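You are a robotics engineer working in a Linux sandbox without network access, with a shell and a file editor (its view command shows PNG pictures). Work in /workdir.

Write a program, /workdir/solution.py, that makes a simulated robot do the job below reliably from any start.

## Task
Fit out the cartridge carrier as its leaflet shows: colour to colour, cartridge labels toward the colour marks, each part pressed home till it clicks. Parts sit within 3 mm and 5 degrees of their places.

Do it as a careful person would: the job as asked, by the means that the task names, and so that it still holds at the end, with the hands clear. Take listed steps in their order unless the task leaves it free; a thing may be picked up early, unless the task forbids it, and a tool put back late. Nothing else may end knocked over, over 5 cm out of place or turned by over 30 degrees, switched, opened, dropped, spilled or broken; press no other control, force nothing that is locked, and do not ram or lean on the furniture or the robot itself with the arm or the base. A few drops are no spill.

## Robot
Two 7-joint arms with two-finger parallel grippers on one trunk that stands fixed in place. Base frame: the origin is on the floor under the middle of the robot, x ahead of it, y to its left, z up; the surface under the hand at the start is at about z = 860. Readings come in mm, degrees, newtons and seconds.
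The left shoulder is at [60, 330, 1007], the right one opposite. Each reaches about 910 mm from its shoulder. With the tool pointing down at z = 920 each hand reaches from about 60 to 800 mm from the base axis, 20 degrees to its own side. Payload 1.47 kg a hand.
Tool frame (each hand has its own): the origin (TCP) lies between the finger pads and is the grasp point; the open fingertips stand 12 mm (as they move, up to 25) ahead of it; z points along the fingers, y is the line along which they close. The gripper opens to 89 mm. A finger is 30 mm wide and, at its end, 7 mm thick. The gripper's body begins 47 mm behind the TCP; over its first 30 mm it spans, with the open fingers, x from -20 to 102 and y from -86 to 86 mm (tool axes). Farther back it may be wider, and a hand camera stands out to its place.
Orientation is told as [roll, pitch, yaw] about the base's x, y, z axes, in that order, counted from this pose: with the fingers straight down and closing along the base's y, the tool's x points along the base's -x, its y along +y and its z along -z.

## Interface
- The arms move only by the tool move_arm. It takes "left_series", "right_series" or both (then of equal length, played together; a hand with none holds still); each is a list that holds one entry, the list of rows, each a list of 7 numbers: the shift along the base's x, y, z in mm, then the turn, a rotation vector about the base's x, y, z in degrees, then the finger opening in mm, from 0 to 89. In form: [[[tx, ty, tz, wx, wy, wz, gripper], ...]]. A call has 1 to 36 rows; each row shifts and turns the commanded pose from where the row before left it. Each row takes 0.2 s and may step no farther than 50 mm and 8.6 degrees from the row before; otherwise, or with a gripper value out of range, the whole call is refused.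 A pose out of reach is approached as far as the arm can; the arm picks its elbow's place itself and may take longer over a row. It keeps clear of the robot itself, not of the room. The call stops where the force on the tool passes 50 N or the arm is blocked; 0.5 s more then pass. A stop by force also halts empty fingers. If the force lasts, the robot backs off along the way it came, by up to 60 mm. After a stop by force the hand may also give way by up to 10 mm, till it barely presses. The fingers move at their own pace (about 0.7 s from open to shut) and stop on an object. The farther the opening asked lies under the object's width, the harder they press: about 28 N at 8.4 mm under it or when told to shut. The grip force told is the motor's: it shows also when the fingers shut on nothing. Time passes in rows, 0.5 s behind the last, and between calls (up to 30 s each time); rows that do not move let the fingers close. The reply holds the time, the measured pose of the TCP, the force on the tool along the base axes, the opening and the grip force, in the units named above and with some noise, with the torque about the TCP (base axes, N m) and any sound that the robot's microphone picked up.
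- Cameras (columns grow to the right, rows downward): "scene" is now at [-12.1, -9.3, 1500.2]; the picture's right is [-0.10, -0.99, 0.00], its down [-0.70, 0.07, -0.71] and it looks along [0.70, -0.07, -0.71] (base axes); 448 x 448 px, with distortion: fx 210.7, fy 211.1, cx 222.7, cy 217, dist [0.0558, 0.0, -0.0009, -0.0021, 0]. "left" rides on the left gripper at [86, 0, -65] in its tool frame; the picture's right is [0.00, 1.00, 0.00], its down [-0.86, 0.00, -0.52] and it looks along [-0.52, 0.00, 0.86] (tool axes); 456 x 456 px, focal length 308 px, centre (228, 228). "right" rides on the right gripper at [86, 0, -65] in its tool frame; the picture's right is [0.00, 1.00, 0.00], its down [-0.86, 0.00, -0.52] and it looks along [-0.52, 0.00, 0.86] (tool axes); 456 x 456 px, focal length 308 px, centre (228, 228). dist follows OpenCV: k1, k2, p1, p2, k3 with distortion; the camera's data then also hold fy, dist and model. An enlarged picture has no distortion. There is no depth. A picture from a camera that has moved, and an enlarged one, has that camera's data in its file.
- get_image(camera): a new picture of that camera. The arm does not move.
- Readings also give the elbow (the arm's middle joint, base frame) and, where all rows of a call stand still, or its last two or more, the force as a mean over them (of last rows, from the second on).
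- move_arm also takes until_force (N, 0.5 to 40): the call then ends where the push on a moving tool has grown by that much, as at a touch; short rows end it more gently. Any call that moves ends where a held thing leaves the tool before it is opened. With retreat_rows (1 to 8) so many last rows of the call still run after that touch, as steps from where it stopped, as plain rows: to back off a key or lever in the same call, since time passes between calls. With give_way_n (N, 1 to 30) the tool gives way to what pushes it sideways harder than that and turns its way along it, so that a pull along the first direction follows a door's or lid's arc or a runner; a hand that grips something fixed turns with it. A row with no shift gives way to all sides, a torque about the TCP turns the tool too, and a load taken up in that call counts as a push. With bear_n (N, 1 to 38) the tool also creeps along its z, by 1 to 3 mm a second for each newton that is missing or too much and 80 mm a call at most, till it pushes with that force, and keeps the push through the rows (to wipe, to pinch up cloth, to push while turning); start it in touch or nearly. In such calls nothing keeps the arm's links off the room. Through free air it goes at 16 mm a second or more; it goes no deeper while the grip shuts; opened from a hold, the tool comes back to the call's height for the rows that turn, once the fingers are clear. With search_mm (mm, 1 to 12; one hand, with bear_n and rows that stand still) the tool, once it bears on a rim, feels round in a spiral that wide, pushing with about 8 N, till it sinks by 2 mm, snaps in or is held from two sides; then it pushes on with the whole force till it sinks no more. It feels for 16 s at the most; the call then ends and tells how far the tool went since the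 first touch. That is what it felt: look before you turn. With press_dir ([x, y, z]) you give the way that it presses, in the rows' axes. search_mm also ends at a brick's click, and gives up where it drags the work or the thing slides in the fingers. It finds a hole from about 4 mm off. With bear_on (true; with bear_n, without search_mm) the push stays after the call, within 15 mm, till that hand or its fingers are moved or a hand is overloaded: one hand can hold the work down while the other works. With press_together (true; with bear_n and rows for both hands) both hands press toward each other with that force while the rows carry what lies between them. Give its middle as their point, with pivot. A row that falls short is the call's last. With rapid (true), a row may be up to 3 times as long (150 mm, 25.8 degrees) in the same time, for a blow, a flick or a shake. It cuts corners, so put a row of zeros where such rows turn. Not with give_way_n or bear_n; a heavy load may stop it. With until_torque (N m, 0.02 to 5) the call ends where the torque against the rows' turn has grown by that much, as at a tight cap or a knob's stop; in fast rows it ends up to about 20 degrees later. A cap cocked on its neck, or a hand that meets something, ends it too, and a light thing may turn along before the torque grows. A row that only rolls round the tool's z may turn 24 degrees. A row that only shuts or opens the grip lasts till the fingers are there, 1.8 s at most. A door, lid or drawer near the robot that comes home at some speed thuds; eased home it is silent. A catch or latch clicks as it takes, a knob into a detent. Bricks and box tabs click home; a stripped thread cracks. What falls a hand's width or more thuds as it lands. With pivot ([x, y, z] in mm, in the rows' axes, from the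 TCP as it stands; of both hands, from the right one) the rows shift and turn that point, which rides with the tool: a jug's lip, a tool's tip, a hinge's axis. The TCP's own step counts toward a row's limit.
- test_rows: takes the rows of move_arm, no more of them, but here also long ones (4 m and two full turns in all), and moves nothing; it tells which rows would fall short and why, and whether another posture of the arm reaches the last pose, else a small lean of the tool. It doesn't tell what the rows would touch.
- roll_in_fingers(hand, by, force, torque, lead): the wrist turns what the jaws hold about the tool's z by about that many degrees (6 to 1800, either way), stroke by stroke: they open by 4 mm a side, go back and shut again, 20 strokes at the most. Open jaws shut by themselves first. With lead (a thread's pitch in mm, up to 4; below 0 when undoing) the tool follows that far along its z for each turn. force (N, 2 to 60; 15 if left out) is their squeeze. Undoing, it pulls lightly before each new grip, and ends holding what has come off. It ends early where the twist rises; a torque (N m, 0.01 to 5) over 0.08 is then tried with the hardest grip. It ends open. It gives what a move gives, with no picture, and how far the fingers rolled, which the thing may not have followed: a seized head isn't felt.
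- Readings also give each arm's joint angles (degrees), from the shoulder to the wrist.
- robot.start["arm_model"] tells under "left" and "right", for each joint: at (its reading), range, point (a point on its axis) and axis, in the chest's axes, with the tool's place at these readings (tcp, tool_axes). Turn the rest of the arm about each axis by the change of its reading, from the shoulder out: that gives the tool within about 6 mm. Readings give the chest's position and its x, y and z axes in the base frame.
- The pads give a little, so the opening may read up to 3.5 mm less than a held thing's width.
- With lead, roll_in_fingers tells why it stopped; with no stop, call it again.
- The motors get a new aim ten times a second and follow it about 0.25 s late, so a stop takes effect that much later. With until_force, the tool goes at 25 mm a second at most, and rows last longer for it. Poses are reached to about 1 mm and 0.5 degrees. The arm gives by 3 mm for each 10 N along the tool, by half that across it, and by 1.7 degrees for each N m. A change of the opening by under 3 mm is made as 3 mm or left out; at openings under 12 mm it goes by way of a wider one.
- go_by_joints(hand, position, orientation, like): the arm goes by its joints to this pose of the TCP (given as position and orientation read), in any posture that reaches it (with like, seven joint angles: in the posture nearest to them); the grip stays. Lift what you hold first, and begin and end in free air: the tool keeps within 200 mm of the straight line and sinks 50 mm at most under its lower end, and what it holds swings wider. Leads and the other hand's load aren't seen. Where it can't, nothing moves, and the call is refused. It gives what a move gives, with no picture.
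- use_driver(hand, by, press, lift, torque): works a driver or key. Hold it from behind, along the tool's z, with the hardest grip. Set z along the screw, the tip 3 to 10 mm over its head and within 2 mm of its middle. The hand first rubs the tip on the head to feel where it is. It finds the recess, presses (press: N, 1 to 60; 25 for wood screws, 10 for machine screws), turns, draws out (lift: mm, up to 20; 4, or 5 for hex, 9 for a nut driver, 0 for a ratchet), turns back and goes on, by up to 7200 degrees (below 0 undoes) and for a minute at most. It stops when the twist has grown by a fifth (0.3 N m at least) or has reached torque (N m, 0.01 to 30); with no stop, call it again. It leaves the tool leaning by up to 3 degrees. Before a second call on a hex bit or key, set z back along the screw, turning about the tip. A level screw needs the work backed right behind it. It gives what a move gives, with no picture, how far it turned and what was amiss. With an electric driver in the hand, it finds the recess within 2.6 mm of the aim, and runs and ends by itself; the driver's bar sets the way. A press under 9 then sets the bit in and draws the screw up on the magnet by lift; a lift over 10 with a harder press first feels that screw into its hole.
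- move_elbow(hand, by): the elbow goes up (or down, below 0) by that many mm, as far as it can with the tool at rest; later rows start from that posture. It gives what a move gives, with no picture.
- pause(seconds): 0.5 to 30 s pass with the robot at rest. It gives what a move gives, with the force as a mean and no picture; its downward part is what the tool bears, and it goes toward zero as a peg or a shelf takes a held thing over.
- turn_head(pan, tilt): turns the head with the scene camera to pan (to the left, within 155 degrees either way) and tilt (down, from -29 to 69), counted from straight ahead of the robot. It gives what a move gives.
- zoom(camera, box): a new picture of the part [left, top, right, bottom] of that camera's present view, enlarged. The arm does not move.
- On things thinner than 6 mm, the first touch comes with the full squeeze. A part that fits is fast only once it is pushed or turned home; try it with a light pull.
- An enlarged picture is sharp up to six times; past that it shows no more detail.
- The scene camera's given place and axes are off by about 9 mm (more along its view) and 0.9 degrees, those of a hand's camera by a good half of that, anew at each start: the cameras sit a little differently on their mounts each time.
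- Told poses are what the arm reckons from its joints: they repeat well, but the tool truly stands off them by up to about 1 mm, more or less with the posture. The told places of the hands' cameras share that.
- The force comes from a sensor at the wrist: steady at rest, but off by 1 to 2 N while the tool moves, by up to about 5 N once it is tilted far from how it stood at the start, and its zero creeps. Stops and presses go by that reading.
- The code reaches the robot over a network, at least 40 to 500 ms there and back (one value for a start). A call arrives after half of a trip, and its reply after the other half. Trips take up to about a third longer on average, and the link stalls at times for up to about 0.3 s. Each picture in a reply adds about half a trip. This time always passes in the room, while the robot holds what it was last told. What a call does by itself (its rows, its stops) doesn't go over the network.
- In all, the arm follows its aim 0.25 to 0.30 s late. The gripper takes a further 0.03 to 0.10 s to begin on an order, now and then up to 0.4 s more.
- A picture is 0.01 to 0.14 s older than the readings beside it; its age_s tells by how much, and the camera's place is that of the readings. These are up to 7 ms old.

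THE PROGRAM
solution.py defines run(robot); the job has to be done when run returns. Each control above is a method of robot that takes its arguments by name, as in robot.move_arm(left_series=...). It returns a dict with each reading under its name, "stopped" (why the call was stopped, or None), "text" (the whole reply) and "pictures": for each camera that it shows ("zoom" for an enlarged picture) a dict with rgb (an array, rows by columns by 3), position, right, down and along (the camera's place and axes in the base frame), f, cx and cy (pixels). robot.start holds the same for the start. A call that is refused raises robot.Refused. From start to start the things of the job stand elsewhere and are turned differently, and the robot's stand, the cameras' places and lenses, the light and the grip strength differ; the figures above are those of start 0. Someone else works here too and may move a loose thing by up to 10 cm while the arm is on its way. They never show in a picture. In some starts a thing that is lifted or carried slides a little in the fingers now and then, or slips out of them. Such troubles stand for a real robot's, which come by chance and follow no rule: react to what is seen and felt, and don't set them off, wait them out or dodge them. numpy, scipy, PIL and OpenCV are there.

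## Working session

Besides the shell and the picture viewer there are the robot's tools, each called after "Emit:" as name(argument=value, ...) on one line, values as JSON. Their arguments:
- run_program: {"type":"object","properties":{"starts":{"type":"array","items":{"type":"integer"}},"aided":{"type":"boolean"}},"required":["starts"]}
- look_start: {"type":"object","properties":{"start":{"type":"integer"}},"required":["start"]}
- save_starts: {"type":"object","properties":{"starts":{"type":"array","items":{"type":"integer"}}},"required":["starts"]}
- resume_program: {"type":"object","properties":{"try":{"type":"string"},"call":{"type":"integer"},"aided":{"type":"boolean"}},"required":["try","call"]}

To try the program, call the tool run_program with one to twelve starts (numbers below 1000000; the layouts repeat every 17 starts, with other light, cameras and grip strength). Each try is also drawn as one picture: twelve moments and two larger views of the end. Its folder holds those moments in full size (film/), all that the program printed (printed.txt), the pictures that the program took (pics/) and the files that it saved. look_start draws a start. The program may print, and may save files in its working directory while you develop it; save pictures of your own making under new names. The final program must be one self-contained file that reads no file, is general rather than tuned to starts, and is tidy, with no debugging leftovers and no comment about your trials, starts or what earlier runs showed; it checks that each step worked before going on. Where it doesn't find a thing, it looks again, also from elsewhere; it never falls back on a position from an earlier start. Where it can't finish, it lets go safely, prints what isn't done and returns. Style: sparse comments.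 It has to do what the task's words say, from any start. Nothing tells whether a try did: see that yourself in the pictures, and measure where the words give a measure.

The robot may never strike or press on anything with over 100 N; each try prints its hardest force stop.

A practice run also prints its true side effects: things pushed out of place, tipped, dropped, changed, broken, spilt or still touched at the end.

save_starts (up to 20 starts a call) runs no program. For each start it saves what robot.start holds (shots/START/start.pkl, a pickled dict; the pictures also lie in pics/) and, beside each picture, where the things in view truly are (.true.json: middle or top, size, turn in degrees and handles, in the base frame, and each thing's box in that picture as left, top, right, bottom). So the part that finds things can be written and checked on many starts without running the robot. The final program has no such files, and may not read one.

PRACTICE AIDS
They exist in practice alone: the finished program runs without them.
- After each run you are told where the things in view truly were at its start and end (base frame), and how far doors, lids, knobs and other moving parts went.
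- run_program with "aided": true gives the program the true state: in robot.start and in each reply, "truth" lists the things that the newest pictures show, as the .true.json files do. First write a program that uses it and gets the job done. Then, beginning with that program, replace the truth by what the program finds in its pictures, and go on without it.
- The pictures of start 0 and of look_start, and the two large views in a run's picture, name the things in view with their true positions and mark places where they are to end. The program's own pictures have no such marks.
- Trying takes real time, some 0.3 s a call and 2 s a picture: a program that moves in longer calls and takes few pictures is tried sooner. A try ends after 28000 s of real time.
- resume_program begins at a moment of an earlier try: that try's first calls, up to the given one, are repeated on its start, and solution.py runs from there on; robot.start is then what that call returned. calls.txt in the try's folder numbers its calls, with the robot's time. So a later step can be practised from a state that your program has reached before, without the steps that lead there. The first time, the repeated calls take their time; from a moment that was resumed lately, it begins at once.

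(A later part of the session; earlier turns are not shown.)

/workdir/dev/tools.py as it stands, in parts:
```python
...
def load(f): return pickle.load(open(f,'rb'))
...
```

```bash
cd /workdir && cat src/60_plan.py
```

```text
# ---------------------------------------------------------------- planning

# How each kind of part is held to be fitted: the camera's side, the width, and where the fingertips' middle lies.
FITTING = {'head': (X, 44, (0, 0, 9)), 'sensor': (-Y, 16, (0, 0, 11.5)), 'cartridge': (-Y, 50, (0, -7, 26)),
           'connector': (-Y, 13, (0, -3, 3)), 'bar': (-Y, 14, (0, 6.5, 7))}
LOWEST_TOOL = 24


def lean_and_yaw(T):
    lean = unit(np.cross(-Z, T[:3, 2])) * np.degrees(np.arccos(np.clip(-T[2, 2], -1, 1)))
    R = turn(-lean) @ T[:3, :3] @ DOWN
    return lean, np.degrees(np.arctan2(R[1, 0], R[0, 0]))


def raised(T, by):
    """The pose lifted along the pads."""
    return shifted(T, by * unit(Z - T[2, 1] * T[:3, 1]))


def way_in(T):
    """Poses that lead to T: along the fingers, then down."""
    return [shifted(raised(T, 25), -50 * T[:3, 2]), raised(T, 25), T]


def detour(carrier, start, end):
    """Corners that take a load round the carrier rather than across it."""
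    a, b = apply(inverse(carrier), [start, end])
    corners = [(x, y, a[2]) for x in (-85, 85) for y in (-140, 140, a[1], b[1])]

    def cost(via):
        P = np.array([a, *via, b])[:, :2]
        out = (np.abs(np.linspace(P[:-1], P[1:], 60)) - CARRIER.hi[0, :2]).max(2)
        return (norm(P[1:] - P[:-1]) * (1 + 5 * (out < 40) + 40 * (out < 10)).mean(0) + 25).sum()

    return [apply(carrier, p) for p in min((via for n in range(4) for via in permutations(corners, n)), key=cost)]


def straight(start, end, spin, via=()):
    """Poses on straight lines by way of these points, whose turn about the vertical comes nearest to spin degrees."""
    (lean0, yaw0), (lean1, yaw1) = lean_and_yaw(start), lean_and_yaw(end)
    yaw1 += 360 * np.round((spin - yaw1 + yaw0) / 360)
    P = np.array([start[:3, 3], *via, end[:3, 3]])
    along = np.r_[0, np.cumsum(norm(P[1:] - P[:-1]) + 0.001)]
    n = int(max(along[-1] / 28, (abs(yaw1 - yaw0) + norm(lean1 - lean0)) / 7.5)) + 2
    points = np.column_stack([np.interp(np.linspace(0, along[-1], n), along, c) for c in P.T])
    turns = np.linspace([*lean0, yaw0], [*lean1, yaw1], n)
    return [frame(turn(x[:3]) @ tool_axes(x[3]), p) for x, p in zip(turns, points)]


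class Room:
    """Points on everything that a hand has to keep off."""

    def __init__(self, bench, *but):
        self.bench, self.back = bench, inverse(bench.carrier)
        self.shapes = bench.others(*but) + [(s, bench.carrier) for s in (CARRIER, NEST)]
        self.things = np.vstack([apply(T, s.skin) for s, T in self.shapes])
        self.points = np.vstack([apply(bench.carrier, np.r_[RIM.skin, SHELF_EDGE]), self.things])

    def distance(self, P):
        """How near these points come to anything, below zero if they are inside it or under the board's top."""
        under = (P[:, 2] - self.bench.level(P)).min()
        return min([s.depth(apply(inverse(T), P)).min() for s, T in self.shapes + [(RIM, self.bench.carrier)]]
                   + [under] * int(under < -3))

    def clearance(self, shape, T, most=12.0):
        corners = apply(T, shape.corners)
        near = ((self.points > corners.min(0) - most) & (self.points < corners.max(0) + most)).all(1)
        P = apply(inverse(T), self.points[near])
        for lo, hi in zip(shape.lo, shape.hi):
            most = min(most, np.maximum(lo - P, P - hi).max(1).min(initial=most))
        return min(most, SHELF.depth(apply(self.back, corners)).min())

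    def height(self, shape, T):
        corners = apply(T, shape.corners)
        return (corners[:, 2] - self.bench.level(corners)).min()

    def admits(self, shape, T, stroke):
        """Whether the shape can come down to T and make this stroke."""
        path = [shifted(T, d) for d in (30 * Z, 12 * Z, 0, stroke / 2, stroke)]
        return all(self.height(shape, U) > 1.5 and self.clearance(shape, U, 2) > 1 for U in path)

    def route(self, arm, path, least):
        """The path kept in reach, off the shelf and over everything else, and so high over the ground at least."""
        poses, shapes = [], arm.shapes()
        for T in path:
            far = max(apply(self.back @ T @ H, s.corners)[:, 0].max() for s, H in shapes) - SHELF.lo[0, 0] + 12
            T = shifted(T, -max(far, 0) * self.bench.carrier[:3, 0])
            T = shifted(T, max(least - min(self.height(s, T @ H) for s, H in shapes), 0) * Z)
            for _ in range(15):
                T = arm.kin.within_reach(T)
                if min(self.clearance(s, T @ H) for s, H in shapes) >= 10:
                    break
                T = shifted(T, 8 * Z)
            poses.append(T)
        z = np.pad([T[2, 3] for T in poses], 1, 'edge')
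        poses = [arm.kin.within_reach(shifted(T, (max(z[i:i + 3]) - T[2, 3]) * Z)) for i, T in enumerate(poses)]
        return poses[:1] + poses + poses[-1:]


class Grasp:
    """A tool pose on a part: to 'fit' it, to 'stand' it up or to 'shift' it elsewhere."""

    def __init__(self, aim, part, pose, T, width, cost=0.0):
        self.aim, self.part, self.T, self.width, self.cost = aim, part, T, width, cost
        self.held = inverse(T) @ pose
        self.opening = self.arm = self.q = None
        self.given_up = False

    @property
    def rolls(self):
        return self.aim == 'stand' and self.part.kind == 'bar'

    @property
    def release(self):
        return self.width + (4 if self.rolls else 20)

    def resembles(self, T):
        return norm(gap(T, self.T)[:3]) < 15 and np.abs(np.diag(T[:3, :3].T @ self.T[:3, :3])).min() > 0.94


def jaw_lines(part):
    """The level lines along which the jaws can close, each with the width there and the points to be covered."""
    R = part.T[:3, :3]
    if part.kind != 'connector':
        skin = (part.shape if part.kind == 'head' else part.face).skin
        sides = [(R[:, i], np.ptp(skin[:, i]), np.abs(skin - part.middle)[:, i]) for i in range(3)]
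        return [(s * y, width, apply(part.T, skin[out > width / 2 - 0.1]))
                for y, width, out in sides for s in (1, -1) if width < 60 and abs(y[2]) < 0.55]
    body, ends = apply(part.T, np.linspace(Z, 13 * Z, 13)), apply(part.T, [0 * Z, 25 * Z])
    if R[2, 2] > 0.9:
        return [(turn(Z, a) @ X, 13, body) for a in range(0, 360, 30)]
    lines = [(turn(R[:, 2], roll) @ unit(np.cross(Z, R[:, 2])), 13, body) for roll in (0, 10, -10)]
    lines += [(unit(R[:, 2] * [1, 1, 0]), 25, ends)] * int(abs(R[2, 2]) < 0.2)
    return [(s * y, width, core) for y, width, core in lines for s in (1, -1)]


def side_grasps(aim, part, bench, line, lean, offsets, cost):
    """Grasps along a jaw line, from as deep as the ground allows upward, whose pads hold enough of the part."""
    y, width, core = line
    over, depth, enough = (0.6, 1.8, 0.6) if part.kind == 'connector' else (1.5, 4.5, 0.03)
    side = unit(np.cross(Z, y))
    R = turn(y, -lean) @ np.column_stack([side, y, np.cross(side, y)])
    corners = np.array([(a, b * (width / 2 + 12), 0) for a in (-15, 15) for b in (-1, 1)]) @ R.T
    grasps, underside = [], apply(part.T, part.shape.corners)[:, 2].min()
    for offset in offsets:
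        tips = core.mean(0) + offset * side
        ground = bench.level(tips + corners).min()
        ground = underside if underside > ground + 3 else ground
        drop = min(tips[2] + corners[:, 2].min() - ground - over, tips[2] - core[:, 2].max() + 20)
        for rise in (0, 3, 6, 9, 12):
            T = frame(R, tips - (drop - rise) * Z - tip(width) * R[:, 2])
            P = apply(inverse(T), core)
            share = ((np.abs(P[:, 0]) < (10 if len(core) == 2 else 13.5)) & (P[:, 2] < tip(width) - depth)).mean()
            if share > enough:
                price = cost + abs(offset) / 10 + rise / 7 + 12 * abs(y[2]) - 2 * share
                grasps.append(Grasp(aim, part, part.T, T, width, price))
    return grasps


def fitting_grasps(part, _):
    camera, width, tips = FITTING[part.kind]
    hold = frame(np.column_stack([camera, np.cross(-Z, camera), -Z]), tips + tip(width) * Z)
    if part.T[2, 2] > 0.97:
        for yaw in range(0, 360, {'cartridge': 360, 'connector': 30}.get(part.kind, 180)):
            pose = part.T @ frame(turn(Z, yaw))
            yield [Grasp('fit', part, pose, pose @ hold, width)]


def standing_grasps(part, bench):
    """Grasps of a lying part with the camera toward its top, so that it stands once the tool lies low."""
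    up = part.T[:3, 2]
    lean = LOWEST_TOOL - np.degrees(np.arcsin(np.clip(up[2], -1, 1))) * (up[2] > -0.9)
    for line in jaw_lines(part) if up[2] < 0.9 else ():
        if part.kind == 'bar':
            # The bar is taken by its upper edges, to be tipped over onto its next face.
            y, width, side = line
            x = unit(np.cross(Z, y))
            T = frame(np.column_stack([x, y, np.cross(x, y)]), [*part.centre()[:2], side[:, 2].max() + tip(width) - 4])
            if np.abs(part.T[2, [0, 2]]).max() > 0.995 and (y @ up > 0.9 or up[2] < -0.9):
                yield [Grasp('stand', part, part.T, T, width)]
        elif up[2] < -0.9 or unit(np.cross(Z, line[0])) @ up > 0.7:
            if part.kind == 'connector':
                options = [(np.clip(lean, -10, most), (8.5, 11), (10 - most) / 8) for most in (10, 6)]
            else:
                offsets = {'cartridge': (4, 10, 16), 'sensor': (3.5,), 'head': (8.5, 11)}[part.kind]
                options = [(lean + more, offsets, abs(more) / 10) for more in (1, -5, 10)]
            yield from (side_grasps('stand', part, bench, line, *option) for option in options)


def shifting_grasps(part, bench):
    offsets = (0, 5, -5, 9, -9, 14, -14, 20, -20) + (40, -40, 60, -60) * (part.kind == 'bar')
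    for line in jaw_lines(part):
        for lean in (0, 12, -12, 25, -25, 45, -45):
            yield side_grasps('shift', part, bench, line, lean, offsets, abs(lean) / 30 + 2 * (len(line[2]) == 2))


def freest(grasps, room):
    """The best of these grasps that the open hand gets to, and can close on, without touching anything else."""
    best = None
    for g in sorted(grasps, key=lambda g: g.cost):
        if best and g.cost >= best.cost:
            break
        shut, skin = hand(round(g.width)), g.part.shape.skin
        if sum(g.resembles(T) for T in g.part.missed) > 1 or room.clearance(shut, g.T, 1) < 0.5 \
                or shut.depth(apply(g.held, skin[skin[:, 2] > 45])).min(initial=9) < 1:
            continue
        for spare in (14, 9, 6, 4):
            g.opening = round(g.width) + spare
            shape = hand(g.opening)
            margin = room.clearance(shape, g.T, 6)
            if margin > 1.2 and room.height(shape, g.T) > 0.2 \
                    and all(room.clearance(shape, T, 6) > 1.2 for T in [raised(g.T, 10)] + way_in(g.T)[:2]):
                g.cost += (6 - margin) / 3 + 20 / spare
                best = g if best is None or g.cost < best.cost else best
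                break
    return best


def choose_grasp(part, room, arms, aims=('fit', 'stand', 'shift')):
    """The grasp that brings the part furthest on. The last of the arms does the fitting."""
    for aim in aims:
        groups = {'fit': fitting_grasps, 'stand': standing_grasps, 'shift': shifting_grasps}[aim](part, room.bench)
        free, options = [g for group in groups for g in [freest(group, room)] if g], []
        for arm in (arms[-1:] if aim == 'fit' else arms) if free else ():
            q, cost = arm.reach([g.T for g in free], room.bench)
            options += [(c + g.cost, g, arm, q) for c, g, q in zip(cost, free, q) if np.isfinite(c)]
        if options:
            _, grasp, arm, q = min(options, key=first)
            grasp.arm, grasp.q = arm, q
            return grasp


def setting_axes(grasp):
    """The tool's axes, but for a turn about the vertical, in which the held part is to be let go."""
    R = grasp.T[:3, :3]
    rest = R @ grasp.held[:3, :3]
    if grasp.rolls:
        return turn(X, 11 + np.degrees(np.arctan2(grasp.width, 26 - grasp.width))) @ DOWN
    if grasp.aim == 'stand':
        up = rest[:, 2] if rest[2, 2] > -0.9 else unit(R[:, 0] * [1, 1, 0])
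        return turn(Y, 90 - max(np.degrees(np.arcsin(-R[:, 2] @ up)), LOWEST_TOOL)) @ DOWN
    i = np.abs(rest[2]).argmax()
    if grasp.part.kind == 'connector' and i != 2:
        return R
    return turn(np.degrees(np.cross(rest[:, i] * np.sign(rest[2, i]), Z))) @ R


def set_on(grasp, R, p):
    """The tool's pose with these axes that sets the held part on the point p."""
    pose = frame(R) @ grasp.held
    return frame(R, p - np.r_[grasp.part.centre(pose)[:2], apply(pose, grasp.part.shape.corners)[:, 2].min()])


def choose_place(grasp, room, arms):
    """A free spot, well in from the table's edge, from which the next grasp goes on: tool pose, posture and spot."""
    bench, part, R = room.bench, grasp.part, setting_axes(grasp)
    grid = np.array([(x, y, 0) for x in (-260, -225, -195, -105, -70, -35, 0, 35) for y in range(-285, 320, 30)])
    spots, radius = apply(bench.carrier, grid), part.size.max() / 2
    spots[:, 2] = bench.level(spots)
    free = np.array([norm((room.things - p)[:, :2]).min() for p in spots]) - radius
    worth = np.maximum(65 - free, 0) / 12 + norm(spots - grasp.T[:3, 3]) / 150 + np.maximum(-grid[:, 0] - 100, 0) / 50
    worth += np.maximum(np.abs(grid[:, 1]) - 190, 0) / 50
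    worth += sum(6 * (norm((spots - p)[:, :2]) < 40) for p in part.was)
    usable = np.flatnonzero((free > 20) & (np.abs(off_board(grid)) > radius + 12))
    best = usable[np.argsort(worth[usable])]
    best = np.r_[best[:8], best[8::3][:16]]
    options = [(set_on(grasp, turn(Z, yaw) @ R, spots[i]), i) for i in best for yaw in range(0, 360, 30)]
    q, cost = grasp.arm.reach([T for T, _ in options], bench)
    cost += worth[[i for _, i in options]] + np.abs(q - grasp.q).sum(1) / 5
    shape, places = hand(grasp.release), []
    for k in np.argsort(cost)[:np.isfinite(cost).sum()]:
        T, i = options[k]
        if len(places) < 25 and min(room.clearance(shape, U) for U in way_in(T)) > 8 \
                and room.height(shape, T) > -1 - 14 * grasp.rolls:
            places.append((T, q[k], spots[i]))
            then = copy.copy(part)
            then.T = T @ grasp.held
            if grasp.aim == 'stand' and part.kind in ('connector', 'bar'):
                along = unit(then.T[:3, 1] * [1, 1, 0])
                then.T = frame(np.column_stack([np.cross(along, Z), along, Z]), spots[i])
            then.T = shifted(then.T, 10 * unit((spots[i] - arms[-1].kin.shoulder) * [1, 1, 0]))
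            if choose_grasp(then, room, arms, ('fit', 'stand')):
                return places[-1]
    if not places and grasp.aim == 'stand':
        grasp.aim = 'shift'
        return choose_place(grasp, room, arms)
    if not places:
        raise Trouble('there is no room to put it')
    return places[0]


def pushing(part, room, R, way):
    """The lowest pose with these axes from which the shut fingers can push the part that way, and their stroke."""
    skin, middle, shape = apply(part.T, part.shape.skin), part.centre(), hand(0)
    highest = middle[2] + 1.5 if part.kind == 'connector' else skin[:, 2].max() - 1.5
    for z in np.arange(skin[:, 2].min() + 2.5, highest):
        T = frame(R, np.r_[middle[:2], z] - tip(0) * R[:, 2])
        while shape.depth(apply(inverse(T), skin)).min() < 2.5:
            T = shifted(T, -1.5 * unit(way))
        if room.admits(shape, T, way):
            return T, way


def rolling(part, room, R, way):
    """The pose with these axes in which the shut fingertips rest on a lying connector, and the stroke that rolls it."""
    along = way - (way @ R[:, 2]) * R[:, 2]
    T = frame(R, apply(part.T, 6.5 * Z) - along / 2 - (6.5 + tip(0)) * R[:, 2])
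    if abs(unit(way) @ R[:, 0]) > 0.85 and room.admits(hand(0), T, way + along):
        return T, way + along


def choose_shove(part, room, arms):
    """A way to move the part toward free room: arm, posture, pose, stroke, whether it rolls, and the part's move."""
    skin, options = apply(part.T, part.shape.skin), []
    moves = [(pushing, (20 if part.small else 28) * turn(Z, angle) @ X) for angle in range(0, 360, 30)]
    if part.kind == 'connector' and abs(part.T[2, 2]) < 0.3:
        moves += [(rolling, far * unit(np.cross(Z, part.T[:3, 2]))) for far in (14, -14, 8, -8)]
    for means, way in moves:
        gaps = [room.distance(skin + s * way) for s in (0, 0.15, 0.3, 0.6, 0.9)]
        if min(gaps) <= min(gaps[0], 3) - 0.5:
            continue
        angle = np.degrees(np.arctan2(way[1], way[0]))
        axes = [turn(Y, -lean) @ tool_axes(angle + yaw) for lean in (0, 14) for yaw in range(0, 360, 90)]
        plans = [plan for R in axes for plan in [means(part, room, R, way)] if plan]
        goal = part.centre() + way
        price = 8 * (means is pushing) - min(gaps[-1], 20) / 2 + sum(15 * (norm(goal - p) < 3) for p in part.sent)
        price += sum(15 * (norm(goal - p) < 0.9 * norm(way)) for p in part.was)
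        for arm in arms if plans else ():
            q, cost = arm.reach([T for T, _ in plans], room.bench)
            cost += [price + T[2, 3] / 2 + 10 * abs(T[0, 2]) for T, _ in plans]
            options += [(c, arm, posture, *plan, means is rolling, way) for c, posture, plan in zip(cost, q, plans)]
    best = min(options, key=first, default=[np.inf])
    if np.isinf(best[0]):
        part.missed.clear()
        raise Trouble('there is no way to take it')
    return best[1:]
```

```bash
cd /workdir && cat src/70_job.py; cat dev/inject.py; cat dev/tools.py; cat dev/t.sh dev/build.sh
```

```text
# ---------------------------------------------------------------- the job

SURFACE = 860
# Heights over the seat at which each kind of part is aimed, is lowered by feel, and has entered.
HEIGHTS = {'head': (45, 12, 4.5), 'sensor': (30, 14, 6), 'cartridge': (58, 24, 14), 'connector': (30, 13, 5.5),
           'bar': (30, 14, 6.5)}


class Job:
    def __init__(self, robot):
        self.robot = robot
        self.left, self.right = self.arms = Arm(robot, 'left'), Arm(robot, 'right')
        self.bench = Bench(frame(None, [600, 0, SURFACE - TABLE_TOP]))
        self.working = self.trouble = self.seen = None

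    # ---- moving

    def travel(self, arm, T, q=None):
        """Up, across and down to T, in a posture like q."""
        if self.working not in (None, arm):
            self.park(self.working)
        self.working = arm
        q = arm.kin.solve(T[None], self.bench)[0][0] if q is None else q
        room = Room(self.bench, arm.load and arm.load.part)
        via = detour(self.bench.carrier, arm.T[:3, 3], T[:3, 3]) if arm.load else ()
        arm.go(room.route(arm, straight(arm.T, T, arm.spin_to(q), via), 30 if arm.load else 60) + [T])
        if not arm.at(T) or (not arm.load and np.abs(arm.q - q).max() > 0.9):
            arm.go(room.route(arm, [arm.T], 135))
            arm.by_joints(room.route(arm, [T], 135)[0], q)
            arm.go(room.route(arm, [T], 60) + [T])
        if not arm.at(T):
            raise Trouble('the arm falls short')

    def park(self, arm):
        self.working = arm
        self.travel(arm, frame(tool_axes(180), [330, 420 * arm.side, self.bench.table + 260]))
        self.working = None

    def look(self, arm, p, far, zoom, yaw=None, unlike=(), part=None):
        """A picture of the place p, best from the side that yaw names and from another than the views unlike."""
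        out = unit((p - arm.kin.shoulder) * [1, 1, 0])
        options = [(turn(np.cross(out, Z), lean) @ tool_axes(a), a, lean)
                   for lean in (0, 12, 25, 40) for a in range(0, 360, 30)]
        poses = np.array([frame(R, p - R @ apply(CAMERA, far * Z)) for R, _, _ in options])
        q, cost = arm.kin.solve(poses, self.bench)
        room, others = Room(self.bench), self.bench.around(p, part)
        ring = p + 8 * np.array([X, -X, Y, -Y])
        for i in np.flatnonzero(np.isfinite(cost)):
            eye = apply(poses[i], CAMERA[:3, 3])
            ray = unit(eye - p)
            steep = np.degrees(np.arccos(ray[2]))
            _, side, lean = options[i]
            cost[i] += max(20 - steep, steep - 40, 0) / 3 + lean / 25
            cost[i] += np.abs(q[i] - arm.q).sum() / 4 if yaw is None else abs((side - yaw + 180) % 360 - 180) / 10
            cost[i] += sum(max(0.6 - norm(ray - unit(v.T[:3, 3] - p)), 0) * 20 for v in unlike)
            if part:
                cost[i] += 8 * sum(s.hides(apply(inverse(T), eye), apply(inverse(T), ring)).mean() for s, T in others)
        for i in np.argsort(cost):
            if np.isfinite(cost[i]) and room.clearance(hand(89), poses[i], 30) > 20:
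                if arm.asked < 89:
                    arm.grip(89)
                self.travel(arm, poses[i], q[i])
                return arm.picture(zoom, p if zoom > 1.2 else None)
        if far < 320:
            return self.look(arm, p, 320, zoom * 320 / far, yaw, unlike, part)
        raise Trouble('there is no view of the place')

    def nearer(self, p):
        return self.left if p[1] > 20 else self.right

    # ---- finding things

    def find_board(self):
        for pan, tilt in ((0, 45), (-25, 45), (25, 45), (0, 55)):
            self.robot.turn_head(pan=pan, tilt=tilt)
            picture = self.robot.zoom(camera='scene', box=[64, 44, 384, 364])['pictures']['zoom']
            score, T = sight_board(View(picture, None, np.eye(4), 0), SURFACE - TABLE_TOP)
            if score > 0.3:
                return T
        raise Trouble('the board is not in sight')

    def set_up(self):
        """Finds the carrier, and with it and the fingers how the hand cameras really sit."""
        bench, sightings, tips = self.bench, [], {}
        for arm in self.arms:
            self.park(arm)
        board = self.find_board()
        guesses = [board @ frame(turn(Z, a)) @ frame(None, [*-BOARD, 0]) for a in (0, 180)]
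        bench.carrier = guesses[0]
        for arm in self.arms:
            arm.mount, enough = np.eye(4), len(sightings) + 3
            for side, far in ((180, 280), (-90, 270), (0, 290), (90, 300), (150, 330), (-30, 250)):
                if len(sightings) == enough:
                    break
                view = self.look(arm, apply(bench.carrier, 25 * Z), far, 1.21 if guesses else 1.6, side * arm.side)
                if arm.hand not in tips:
                    arm.grip(36)
                    share, p = sight_fingers(arm.picture(1.7, apply(arm.T, 12 * Z)))
                    if share > 0.38:
                        tips[arm.hand], arm.mount = p, frame(None, apply(inverse(CAMERA), 12 * Z) - p)
                        view.T = view.told @ arm.mount
                rough = [register(CARRIER, T, view, 75)[0] for T in guesses] or [bench.carrier]
                T, share = max((register(CARRIER, T, view, 14) for T in rough), key=lambda t: t[1])
                if share > 0.33:
                    sightings.append((view, T))
                    if guesses:
                        bench.carrier, guesses = frame(turn(Z, lean_and_yaw(T @ frame(DOWN))[1]), T[:3, 3]), []
        if guesses:
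            raise Trouble('the carrier is not in sight')
        mounts, carrier, agreeing = calibrate(sightings, bench.carrier, tips)
        if any(agreeing.count(arm.hand) < 2 for arm in self.arms):
            raise Trouble('the views of the carrier disagree')
        self.seen, bench.carrier, bench.table = carrier, carrier, carrier[2, 3] + TABLE_TOP
        for arm in self.arms:
            arm.mount = mounts[arm.hand]
        return True

    def survey(self):
        views = []
        for arm in sorted(self.arms, key=lambda a: a is not self.working):
            for x, y, yaw in ((-10, 20, 180), (-10, 250, 180), (-50, 250, 0), (-50, 20, 0), (-230, 130, 0)):
                p = apply(self.bench.carrier, [x, 15 + y * arm.side, 0])
                views.append(self.bench.study(self.look(arm, p, 330, 1.1, yaw)))
        self.bench.find_cloths(views)
        self.bench.take_stock(views)
        return views

    def inspect(self, part):
        """A close look from several sides at where the part should be; tells whether it is there."""
        bench, p, views = self.bench, part.centre(), []
        arm = self.working if self.working and abs(p[1]) < 90 and p[0] < 550 else self.nearer(p)
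        others, levels = bench.around(p, part), bench.levels(p, 12)
        while len(views) < 3:
            views.append(bench.study(self.look(arm, p, 205, 1.2 if part.kind == 'bar' else 2, None, views, part)))
            score, T = Finder(part, views, others).recognise(p, 20, levels)
            if len(views) > 1 and score > 0.65:
                break
            if score < 0.2 and all(norm(q - p) > 30 + r for q, r in Tumbled(part, views, others).glimpses(p[2] - 6)):
                return False
        else:
            odd, U = Tumbled(part, views, others).recognise(p, 0, levels)
            score, T = max((score, T), (odd - 0.1, U), key=first)
        if score < 0.3:
            return False
        part.T = bench.lay_flat(part, T)
        for other in bench.neighbours(part, 65):
            score, T = Finder(other, views, bench.around(p, other)).settle(other.T)
            if score > 0.6:
                other.T = T
        return True

    def seek(self, part, views):
        """Inspects whatever may be the part in these pictures, and tells whether it is found."""
        found = self.bench.search(part, views)
        if all(score < 0.55 for score, _ in found):
            found += [(score - 0.2, T) for score, T in self.bench.search(part, views, Tumbled)]
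        for _, part.T in sorted(found, key=first, reverse=True)[:4]:
            if self.inspect(part):
                return True
        part.T = None

    def locate(self, part):
        bench = self.bench
        if part.T is not None:
            p, views = part.centre(), []
            if apply(part.T, part.shape.corners)[:, 2].min() < bench.level(p) + 12 and self.inspect(part):
                return
            p[2] = bench.level(p)
            for _ in range(3 if CARRIER.depth(apply(inverse(bench.carrier), p[None]))[0] < 80 else 2):
                views.append(bench.study(self.look(self.nearer(p), p, 320, 1, None, views)))
            if self.seek(part, views):
                return
        if not self.seek(part, self.survey()):
            raise Trouble('it is not to be found')

    # ---- handling

    def plan(self, part, ignoring=(), **options):
        return choose_grasp(part, Room(self.bench, part, *ignoring), self.arms, **options)

    def blocker(self, part):
        """A neighbour that is in the way of every grasp and can be taken itself."""
        near = self.bench.neighbours(part, 130)
        for n in range(1, len(near) + 1):
            if self.plan(part, near[:n]):
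                return next((other for other in near[:n][::-1] + near[n:] if self.plan(other, aims=['shift'])), None)

    def pick(self, grasp):
        arm, part, bench = grasp.arm, grasp.part, self.bench
        self.travel(arm, way_in(grasp.T)[0], grasp.q)
        p = part.centre()
        view = bench.study(arm.picture(1 if part.kind == 'bar' else 1.6, p))
        finder = Finder(part, [view], bench.around(p, part))
        T = fit(part.shape, part.T, [view], [2, 2, 0.3, 0.3, 0.3, 1], finder.others)[0]
        there = max(finder.cover(T), 0) / 2 + finder.detail(T) > 0.2 and norm(part.centre(T) - p) < 3
        if not there and (part.doubted is None or norm(part.doubted - p) > 3):
            part.doubted = p
            raise Trouble('it is not where it was')
        goal = shifted(grasp.T, (part.centre(T) - p) * [there, there, 0])
        arm.grip(grasp.opening)
        if not arm.follow(way_in(goal)[1:2], until_force=8)['stopped']:
            arm.follow([raised(goal, 4)], until_force=6)
        part.missed.append(goal)
        if norm(arm.T[:3, 3] - goal[:3, 3]) > 6:
            raise Trouble('something is in the way of the fingers')
        feel = part.kind == 'connector' and grasp.aim != 'fit' and part.T[2, 2] < 0.9
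        if arm.follow([shifted(goal, -1.5 * feel * Z)], step=0.8, until_force=4)['stopped']:
            arm.follow([shifted(arm.T, 0.6 * Z)])
        held = inverse(arm.T) @ goal @ grasp.held
        arm.grip(0)
        if not grasp.width - 5 < arm.width < grasp.width + 2:
            raise Trouble('the grip missed')
        part.missed.pop()
        grasp.held, arm.load = shifted(held, [0, grasp.held[1, 3] - held[1, 3], 0]), grasp
        by_shelf = apply(inverse(bench.carrier), p)[0] > 130
        arm.go(way_in(arm.T)[1::-1] if by_shelf else [shifted(arm.T, 30 * Z)])

    def check_hold(self, grasp):
        arm, part = grasp.arm, grasp.part
        view = arm.picture(np.clip(90 / part.size.max(), 1, 2.6), apply(arm.T, part.centre(grasp.held)))
        share, held = sight_held(part.shape, grasp.held, view)
        if share > 0.3:
            grasp.held = held
        return share > 0.3

    def put_down(self, grasp, T, q, spot):
        arm = grasp.arm
        self.travel(arm, shifted(T, 25 * Z), q)
        before = grasp.held
        self.check_hold(grasp)
        slid = np.clip(gap(before, grasp.held)[4], -5, 20) if grasp.aim == 'stand' else 0
        T = set_on(grasp, T[:3, :3] @ turn(Y, -slid * (abs(slid) > 3)), spot)
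        if not arm.follow([shifted(T, 4 * Z)], step=4, until_force=4)['stopped']:
            arm.follow([shifted(T, -5 * Z)], step=0.8, until_force=3)
        if grasp.rolls:
            arm.follow([shifted(arm.T, 0.8 * Z)])
        arm.grip(grasp.release)
        if grasp.rolls:
            arm.follow([shifted(arm.T, -12 * arm.T[:3, 2])], step=3)
        arm.follow(way_in(arm.T)[1::-1], step=15)

    def shove(self, part):
        arm, q, T, stroke, rolls, way = choose_shove(part, Room(self.bench, part), self.arms)
        part.was.append(part.centre())
        part.sent.append(part.centre() + way)
        self.travel(arm, shifted(T, 50 * Z), q)
        arm.grip(0)
        arm.follow([shifted(T, 6 * Z)], step=5, until_force=4)
        touched = arm.follow([shifted(T, -2 * rolls * Z)], step=1, until_force=3)['stopped']
        if arm.T[2, 3] < T[2, 3] + 2:
            if rolls:
                arm.follow([shifted(arm.T, stroke)], step=1.5, bear_n=3)
            else:
                arm.follow([shifted(arm.T, Z * bool(touched) + d) for d in (0, stroke)], step=2.5, until_force=8)
            part.T = shifted(part.T, 0.8 * way * norm(gap(T, arm.T)[:2]) / norm(stroke))
        arm.follow([shifted(arm.T, 3 * Z - way / 10 * (not rolls)), shifted(arm.T, 50 * Z)], step=10)

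    def aim(self, grasp, height):
        """Brings the held part to this height over its seat, by pictures of both."""
        arm, part, bench = grasp.arm, grasp.part, self.bench
        self.check_hold(grasp)
        hiding = [(p.shape, bench.pose(p)) for p in bench.parts if p.seated] + [(part.shape, arm.T @ grasp.held)]
        T, share = fit(CARRIER, self.seen, [arm.picture()], [1, 1, 0.04, 0.01, 0.01, 0.1], hiding,
                       (1.5, 1.5, 1, 0.8, 0.5, 0.5), prior=bench.carrier)
        if share > 0.25 and norm(gap(bench.carrier, T)[:3]) < 4:
            self.seen = T
        goal = self.seen @ part.seat @ inverse(grasp.held)
        arm.follow([shifted(goal, (arm.T - goal)[2, 3] * Z)])
        arm.follow([shifted(goal, height * Z)], until_force=6)
        return goal

    def press(self, grasp, goal):
        """Lowers the part by feel and presses it till it clicks."""
        arm, entered = grasp.arm, goal[2, 3] + HEIGHTS[grasp.part.kind][2]
        arm.follow([shifted(goal, -2 * Z)], step=2.5, until_force=3)
        if arm.T[2, 3] > entered:
            arm.bear(8, 6, give_way_n=2)
        if arm.T[2, 3] > entered:
            arm.bear(11, 3, search_mm=4)
        if arm.T[2, 3] < entered:
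            arm.bear(23, 14, give_way_n=2)
        if arm.T[2, 3] < entered and not arm.clicked:
            arm.bear(28, 14, give_way_n=2)

    def holds(self, arm, free):
        """A light pull: the carrier's weight comes along with a part that is fast."""
        arm.follow([shifted(arm.T, 5 * Z)], step=1.5)
        return arm.weigh() < free - 0.9 or arm.clicked

    def insert(self, grasp):
        arm, part, bench = grasp.arm, grasp.part, self.bench
        high, low, _ = HEIGHTS[part.kind]
        for _ in range(3):
            self.travel(arm, shifted(bench.carrier @ part.seat @ inverse(grasp.held), high * Z))
            goal = self.aim(grasp, low)
            arm.clicked, free = False, arm.weigh()
            self.press(grasp, goal)
            fast = arm.clicked or self.holds(arm, free)
            if fast and not arm.clicked:
                self.press(grasp, goal)
            if fast:
                part.seated = arm.clicked or arm.T[2, 3] < goal[2, 3] + 2
                arm.grip(grasp.width + 4)
            arm.follow([shifted(arm.T, (goal[2, 3] + high - arm.T[2, 3]) * Z)], step=15)
            if part.seated:
                return
            if fast:
                raise Jammed('it is stuck short of its seat')
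        if part.kind == 'bar':
            # The bar looks the same upside down, but clicks only the right way up.
            grasp.held = part.flipped(grasp.held, turn(Y, 180))
        raise Trouble('it does not go home')

    def advance(self, part):
        """One step toward the part's seat: it is fitted or stood up, or it or a neighbour is moved."""
        self.locate(part)
        grasp = self.plan(part)
        other = None if grasp else self.blocker(part)
        if other:
            self.locate(other)
            grasp = self.plan(other, aims=['stand', 'shift'])
        if not grasp:
            self.shove(part)
        elif grasp.aim == 'fit':
            self.pick(grasp)
            self.insert(grasp)
        else:
            grasp.part.was.append(grasp.part.centre())
            place = choose_place(grasp, Room(self.bench, grasp.part), self.arms)
            self.pick(grasp)
            self.put_down(grasp, *place)
        return part.seated

    def recover(self):
        """Empties the working hand and lifts it clear."""
        arm = self.working
        grasp = arm and arm.load
        if grasp and not grasp.given_up:
            grasp.aim, grasp.q, grasp.given_up = 'shift', arm.q, True
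            self.put_down(grasp, *choose_place(grasp, Room(self.bench, grasp.part), self.arms))
        elif arm:
            if grasp:
                arm.follow([shifted(arm.T, (self.bench.table - arm.T[2, 3]) * Z)], step=4, until_force=4)
            if arm.asked < arm.width - 1:
                arm.grip(arm.width + 6)
            arm.follow([arm.kin.within_reach(shifted(arm.T, 40 * Z))], step=15)

    def withdraw(self):
        for arm in sorted(self.arms, key=lambda a: a is not self.working):
            self.park(arm)
        return True

    def persist(self, step, tries):
        """Repeats a step, clearing up after each trouble, until it tells that it is done."""
        for _ in range(tries):
            try:
                if self.trouble:
                    self.recover()
                self.trouble = None
                if step():
                    return True
            except (Trouble, self.robot.Refused) as error:
                self.trouble = error
            except Jammed as error:
                self.trouble = error
                break
        return False

    def run(self):
        parts = self.bench.parts
        if self.persist(self.set_up, 3):
            for part in parts:
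                if not self.persist(lambda: self.advance(part), 20):
                    break
        missing, reason = [p.name for p in parts if not p.seated], self.trouble
        if not self.persist(self.withdraw, 3):
            print('The hands could not be withdrawn:', self.trouble)
        print(f'Not fitted: {", ".join(missing)} ({reason}).' if missing else 'Every part clicked home.')


def run(robot):
    Job(robot).run()
RNG = [None]; DROPPED = set(); STAGE = [None]
_go = Arm.go
def go(self, poses):
    g = self.load
    if g and STAGE[0] == 'insert' and g.part.name not in DROPPED and len(poses) > 6:
        DROPPED.add(g.part.name)
        if RNG[0].random() < {'bar': 0.8, 'head': 0.7, 'sensor': 0.6, 'connector': 0.45}.get(g.part.kind, 0.2):
            k = len(poses) - int(RNG[0].integers(3, 7))
            _go(self, poses[:max(k, 1)]); self.let_go(); self.asked = min(89., g.width + 25.)
            _go(self, poses[max(k, 1):max(k, 1) + 1]); g.part.T = self.T @ g.held
            log('  INJECT', g.part.name, apply(inverse(JOB[0].bench.carrier), g.part.centre()))
            raise Trouble('injected slip')
    return _go(self, poses)
Arm.go = go
_insert = Job.insert
def insert(self, g):
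    STAGE[0] = 'insert'
    try: _insert(self, g)
    finally: STAGE[0] = None
Job.insert = insert
def MAIN(job):
    RNG[0] = np.random.default_rng(int(abs(job.right.T[:3, 3]).sum() * 10) + SEED)
    job.persist(job.set_up, 3)
    for part in job.bench.parts:
        if not job.persist(lambda: job.advance(part), 9): log('GIVEN UP', part.name, job.trouble); print('given up', part.name, job.trouble)
    job.persist(job.withdraw, 3)
SEED = 5
import pickle, glob, sys, json, time
np.set_printoptions(suppress=True, precision=2, linewidth=200)
def load(f): return pickle.load(open(f,'rb'))
def draw(view, items, scale=2, others=()):
    im = cv2.resize(view.rgb[:,:,::-1], None, fx=scale, fy=scale, interpolation=cv2.INTER_CUBIC)
    for shape,T in items:
        O = view.outline(shape,T,[o for o in list(items)+list(others) if o[1] is not T])
        for u in (view.project(apply(T,O[:,:3]))+0.5)*scale-0.5:
            cv2.circle(im,(int(u[0]*16),int(u[1]*16)),16,(255,255,0),-1,cv2.LINE_AA,4)
    return im
sys.path.insert(0,'/workdir/dev')
from mont import mont
class Fake:
    def __init__(s, n=0): s.start=load(f'/workdir/shots/{n}/start.pkl')
def V(f, M=None):
    p=load(f); return View(p,p['hand'],np.eye(4) if M is None else M[p['hand']],p['width'])
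def truth(s):
    T={}
    for c in ('scene','left','right'):
        for t in json.load(open(f'/workdir/shots/{s}/pics/000_{c}.true.json'))['things']: T.setdefault(t['name'],t)
    return T
def tname(p): return {'head':'print head','sensor':'strip sensor','bar':'clamp bar'}.get(p.kind) or (p.colour+(' tube connector' if p.kind=='connector' else ' cartridge'))
def VV(run, i):
    p=load(f'/workdir/runs/{run}/v{i:03d}.pkl'); v=View(p,p['hand'],p['mount'],p['width']); v.p=p; return v
def bench_of(v):
    b=Bench(v.p['carrier'])
    for q in b.parts: q.T,q.seated=v.p['parts'][q.name]
    return b
#!/bin/bash
# run a dev script with all sources
cd /workdir; cat src/*.py dev/tools.py "$1" > /tmp/t_$$.py; shift; OMP_NUM_THREADS=1 OPENBLAS_NUM_THREADS=1 python3 /tmp/t_$$.py "$@"; rm /tmp/t_$$.py
#!/bin/bash
cd /workdir; if [ "$1" = final ]; then cat src/*.py > solution.py; else cat src/*.py dev/debug.py $1 > solution.py; fi; python3 -c "import ast;ast.parse(open('solution.py').read())"; wc -l solution.py
```

```bash
cd /workdir && cat dev/cases.py | head -30; cat > /tmp/lc.py <<'E'
cases=load('dev/cases.pkl')
for k,(run,ps,name,kind,t) in enumerate(cases): print(k,run,ps,name,kind,np.round(t['centre']),t.get('tilt'))
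E
dev/t.sh /tmp/lc.py; dev/t.sh dev/tum2.py 0 3 14 17
```

```text
import re
cases=[]
for run in sorted(glob.glob('runs/020_*')+glob.glob('runs/024_*')+glob.glob('runs/017_*')):
    run=run[5:]; L=open(f'runs/{run}/log.txt').read().splitlines(); fallen=None; pics=[]; seen=0
    for l in L:
        if 'GIVEN UP' in l and not ('sensor' in l or 'connector' in l): break
        m=re.search(r'(INJECT|SLIP) (\w+ \w+)',l)
        if m: fallen=m[2]; pics=[]; seen=0
        m=re.search(r'   pic (\d+)',l)
        if m and 'held' not in l and 'tumbled' not in l and 'inspect' not in l: pics.append(int(m[1]))
        if re.search(r'\] (insert|put_down|survey)',l): fallen=None
        if re.search(r'\] (locate|pick|shove)',l): pics=[]
        m=re.search(r'(search Finder|inspect) (\w+ \w+)',l)
        if m and m[2]==fallen and len(pics)>=2 and seen<(6 if 'head' in fallen else 3):
            ps=pics[-3:]; P=[load(f'runs/{run}/v{i:03d}.pkl') for i in ps]
            part=next(p for p in kit() if p.name==fallen)
            tr=[t for p in P for t in ((p['truth'].get('things') if isinstance(p['truth'],dict) else p['truth']) or []) if t['name']==tname(part)]
            if tr:
                t=tr[-1]; rel=apply(inverse(P[0]['carrier']),t['centre']); was=P[0]['parts'][fallen][0]
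                on=CARRIER.depth(rel[None])[0]<max(part.size.min(),14) or (abs(rel[0])<40 and abs(rel[1])<100)
                if on and was is not None and (m[1]!='inspect' or norm(part.centre(was)-t['centre'])<40):
                    cases.append((run,ps,fallen,m[1][0],t)); seen+=1; print(len(cases)-1,run[2:],ps[-1],fallen,m[1][0],np.int32(rel),t.get('tilt'),end=' | ')
        if m: pics=[]
pickle.dump(cases,open('dev/cases.pkl','wb'))
0 020_start28 [316, 317, 318] blue connector s [526. -53. 878.] 0
1 020_start28 [319, 320] blue connector i [526. -53. 878.] 0
2 020_start28 [322, 323] blue connector i [526. -53. 878.] 0
3 020_start32 [109, 110, 111] black connector s [523. -13. 872.] 111
4 020_start32 [112, 113, 114] black connector i [523. -13. 872.] 111
5 020_start33 [22, 23, 24] amber head s [588. -52. 913.] 16
6 020_start33 [25, 26, 27] amber head i [588. -52. 913.] 16
7 020_start33 [29, 30, 31] amber head s [588. -52. 913.] 16
8 020_start33 [32, 33, 34] amber head i [588. -52. 913.] 16
9 020_start33 [36, 37, 38] amber head s [588. -52. 913.] 16
10 020_start33 [39, 40, 41] amber head i [588. -52. 913.] 16
11 024_start66 [41, 42, 43] orange sensor s [ 575. -143.  887.] 90
12 024_start66 [44, 45, 46] orange sensor i [ 575. -143.  887.] 90
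13 024_start66 [75, 76, 77] grey cartridge s [568. -67. 915.] 90
14 024_start69 [22, 23, 24] amber head s [569. -50. 884.] 90
15 024_start70 [35, 36, 37] orange sensor s [ 586. -161.  882.] 60
16 024_start70 [38, 39, 40] orange sensor i [ 586. -161.  882.] 60
17 024_start70 [92, 93, 94] yellow cartridge s [567. -96. 916.] 44
18 024_start70 [95, 96, 97] yellow cartridge i [567. -96. 916.] 44
19 024_start70 [98, 99, 100] yellow cartridge s [567. -96. 916.] 44
20 024_start71 [26, 27, 28] amber head s [616. -99. 886.] 102
21 024_start71 [29, 30, 31] amber head i [616. -99. 886.] 102
22 024_start71 [32, 33, 34] amber head s [616. -99. 886.] 102
23 024_start71 [35, 36, 37] amber head i [616. -99. 886.] 102
24 024_start71 [39, 40, 41] amber head s [616. -99. 886.] 102
25 024_start73 [60, 61, 62] black cartridge s [552. -10. 932.] 0
26 024_start73 [63, 64, 65] black cartridge i [552. -10. 932.] 0
27 024_start75 [38, 39, 40] orange sensor s [ 583. -173.  884.] 36
28 024_start75 [41, 42, 43] orange sensor i [ 583. -173.  884.] 36
29 024_start75 [44, 45, 46] orange sensor s [ 575. -166.  882.] 0
30 024_start76 [22, 23, 24] amber head s [569. -50. 881.] 169
31 024_start77 [212, 213, 214] white bar s [549. -48. 941.] 4
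0 blue connector s 0.37 e69.2 113/0 BAD 7s
3 black connector s 0.53 e5.5 158/111 BAD 8s
14 amber head s 0.30 e5.1 157/90 BAD 8s
17 yellow cartridge s 0.23 e16.0 139/44 BAD 7s
0 of 4
```

View /workdir/m.png

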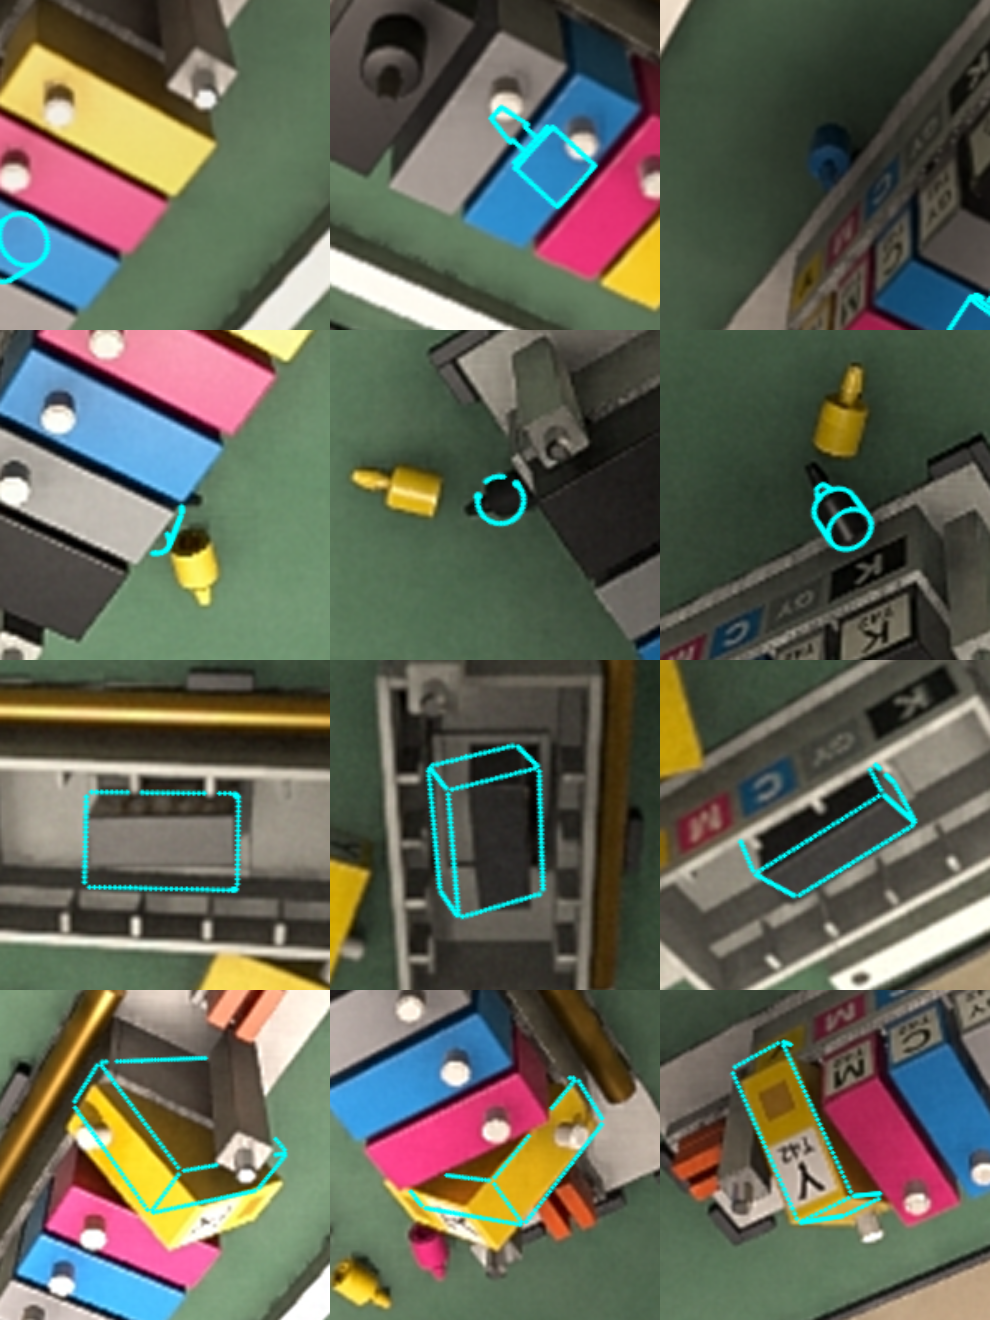

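```bash
cd /workdir && (dev/t.sh dev/tum2.py 0 3 14 17 8 n0=80000 n1=1500 rounds=60 > /tmp/a.txt & dev/t.sh dev/tum2.py 23 27 29 1 2 n0=80000 n1=1500 rounds=60 > /tmp/b.txt; wait; cat /tmp/a.txt /tmp/b.txt)
```

```text
0 blue connector s 0.41 e68.9 126/0 BAD 24s
3 black connector s 0.60 e12.4 19/111 BAD 27s
14 amber head s 0.25 e32.2 107/90 BAD 24s
17 yellow cartridge s 1.12 e0.8 44/44  25s
8 amber head i 0.85 e0.7 21/16  26s
2 of 5
23 amber head i 0.66 e1.8 103/102  27s
27 orange sensor s 0.65 e11.2 148/36 BAD 25s
29 orange sensor s 0.61 e19.9 149/0 BAD 25s
1 blue connector i 1.36 e4.2 1/0 BAD 16s
2 blue connector i 1.34 e4.3 1/0 BAD 20s
1 of 5
```

```bash
cd /workdir && dev/t.sh dev/tum2.py 27 29 1 23
```

```text
27 orange sensor s 0.80 e2.7 163/36 BAD 9s
29 orange sensor s 0.54 e21.1 146/0 BAD 8s
1 blue connector i 1.34 e4.3 1/0 BAD 6s
23 amber head i 0.52 e7.2 149/102 BAD 8s
0 of 4
```

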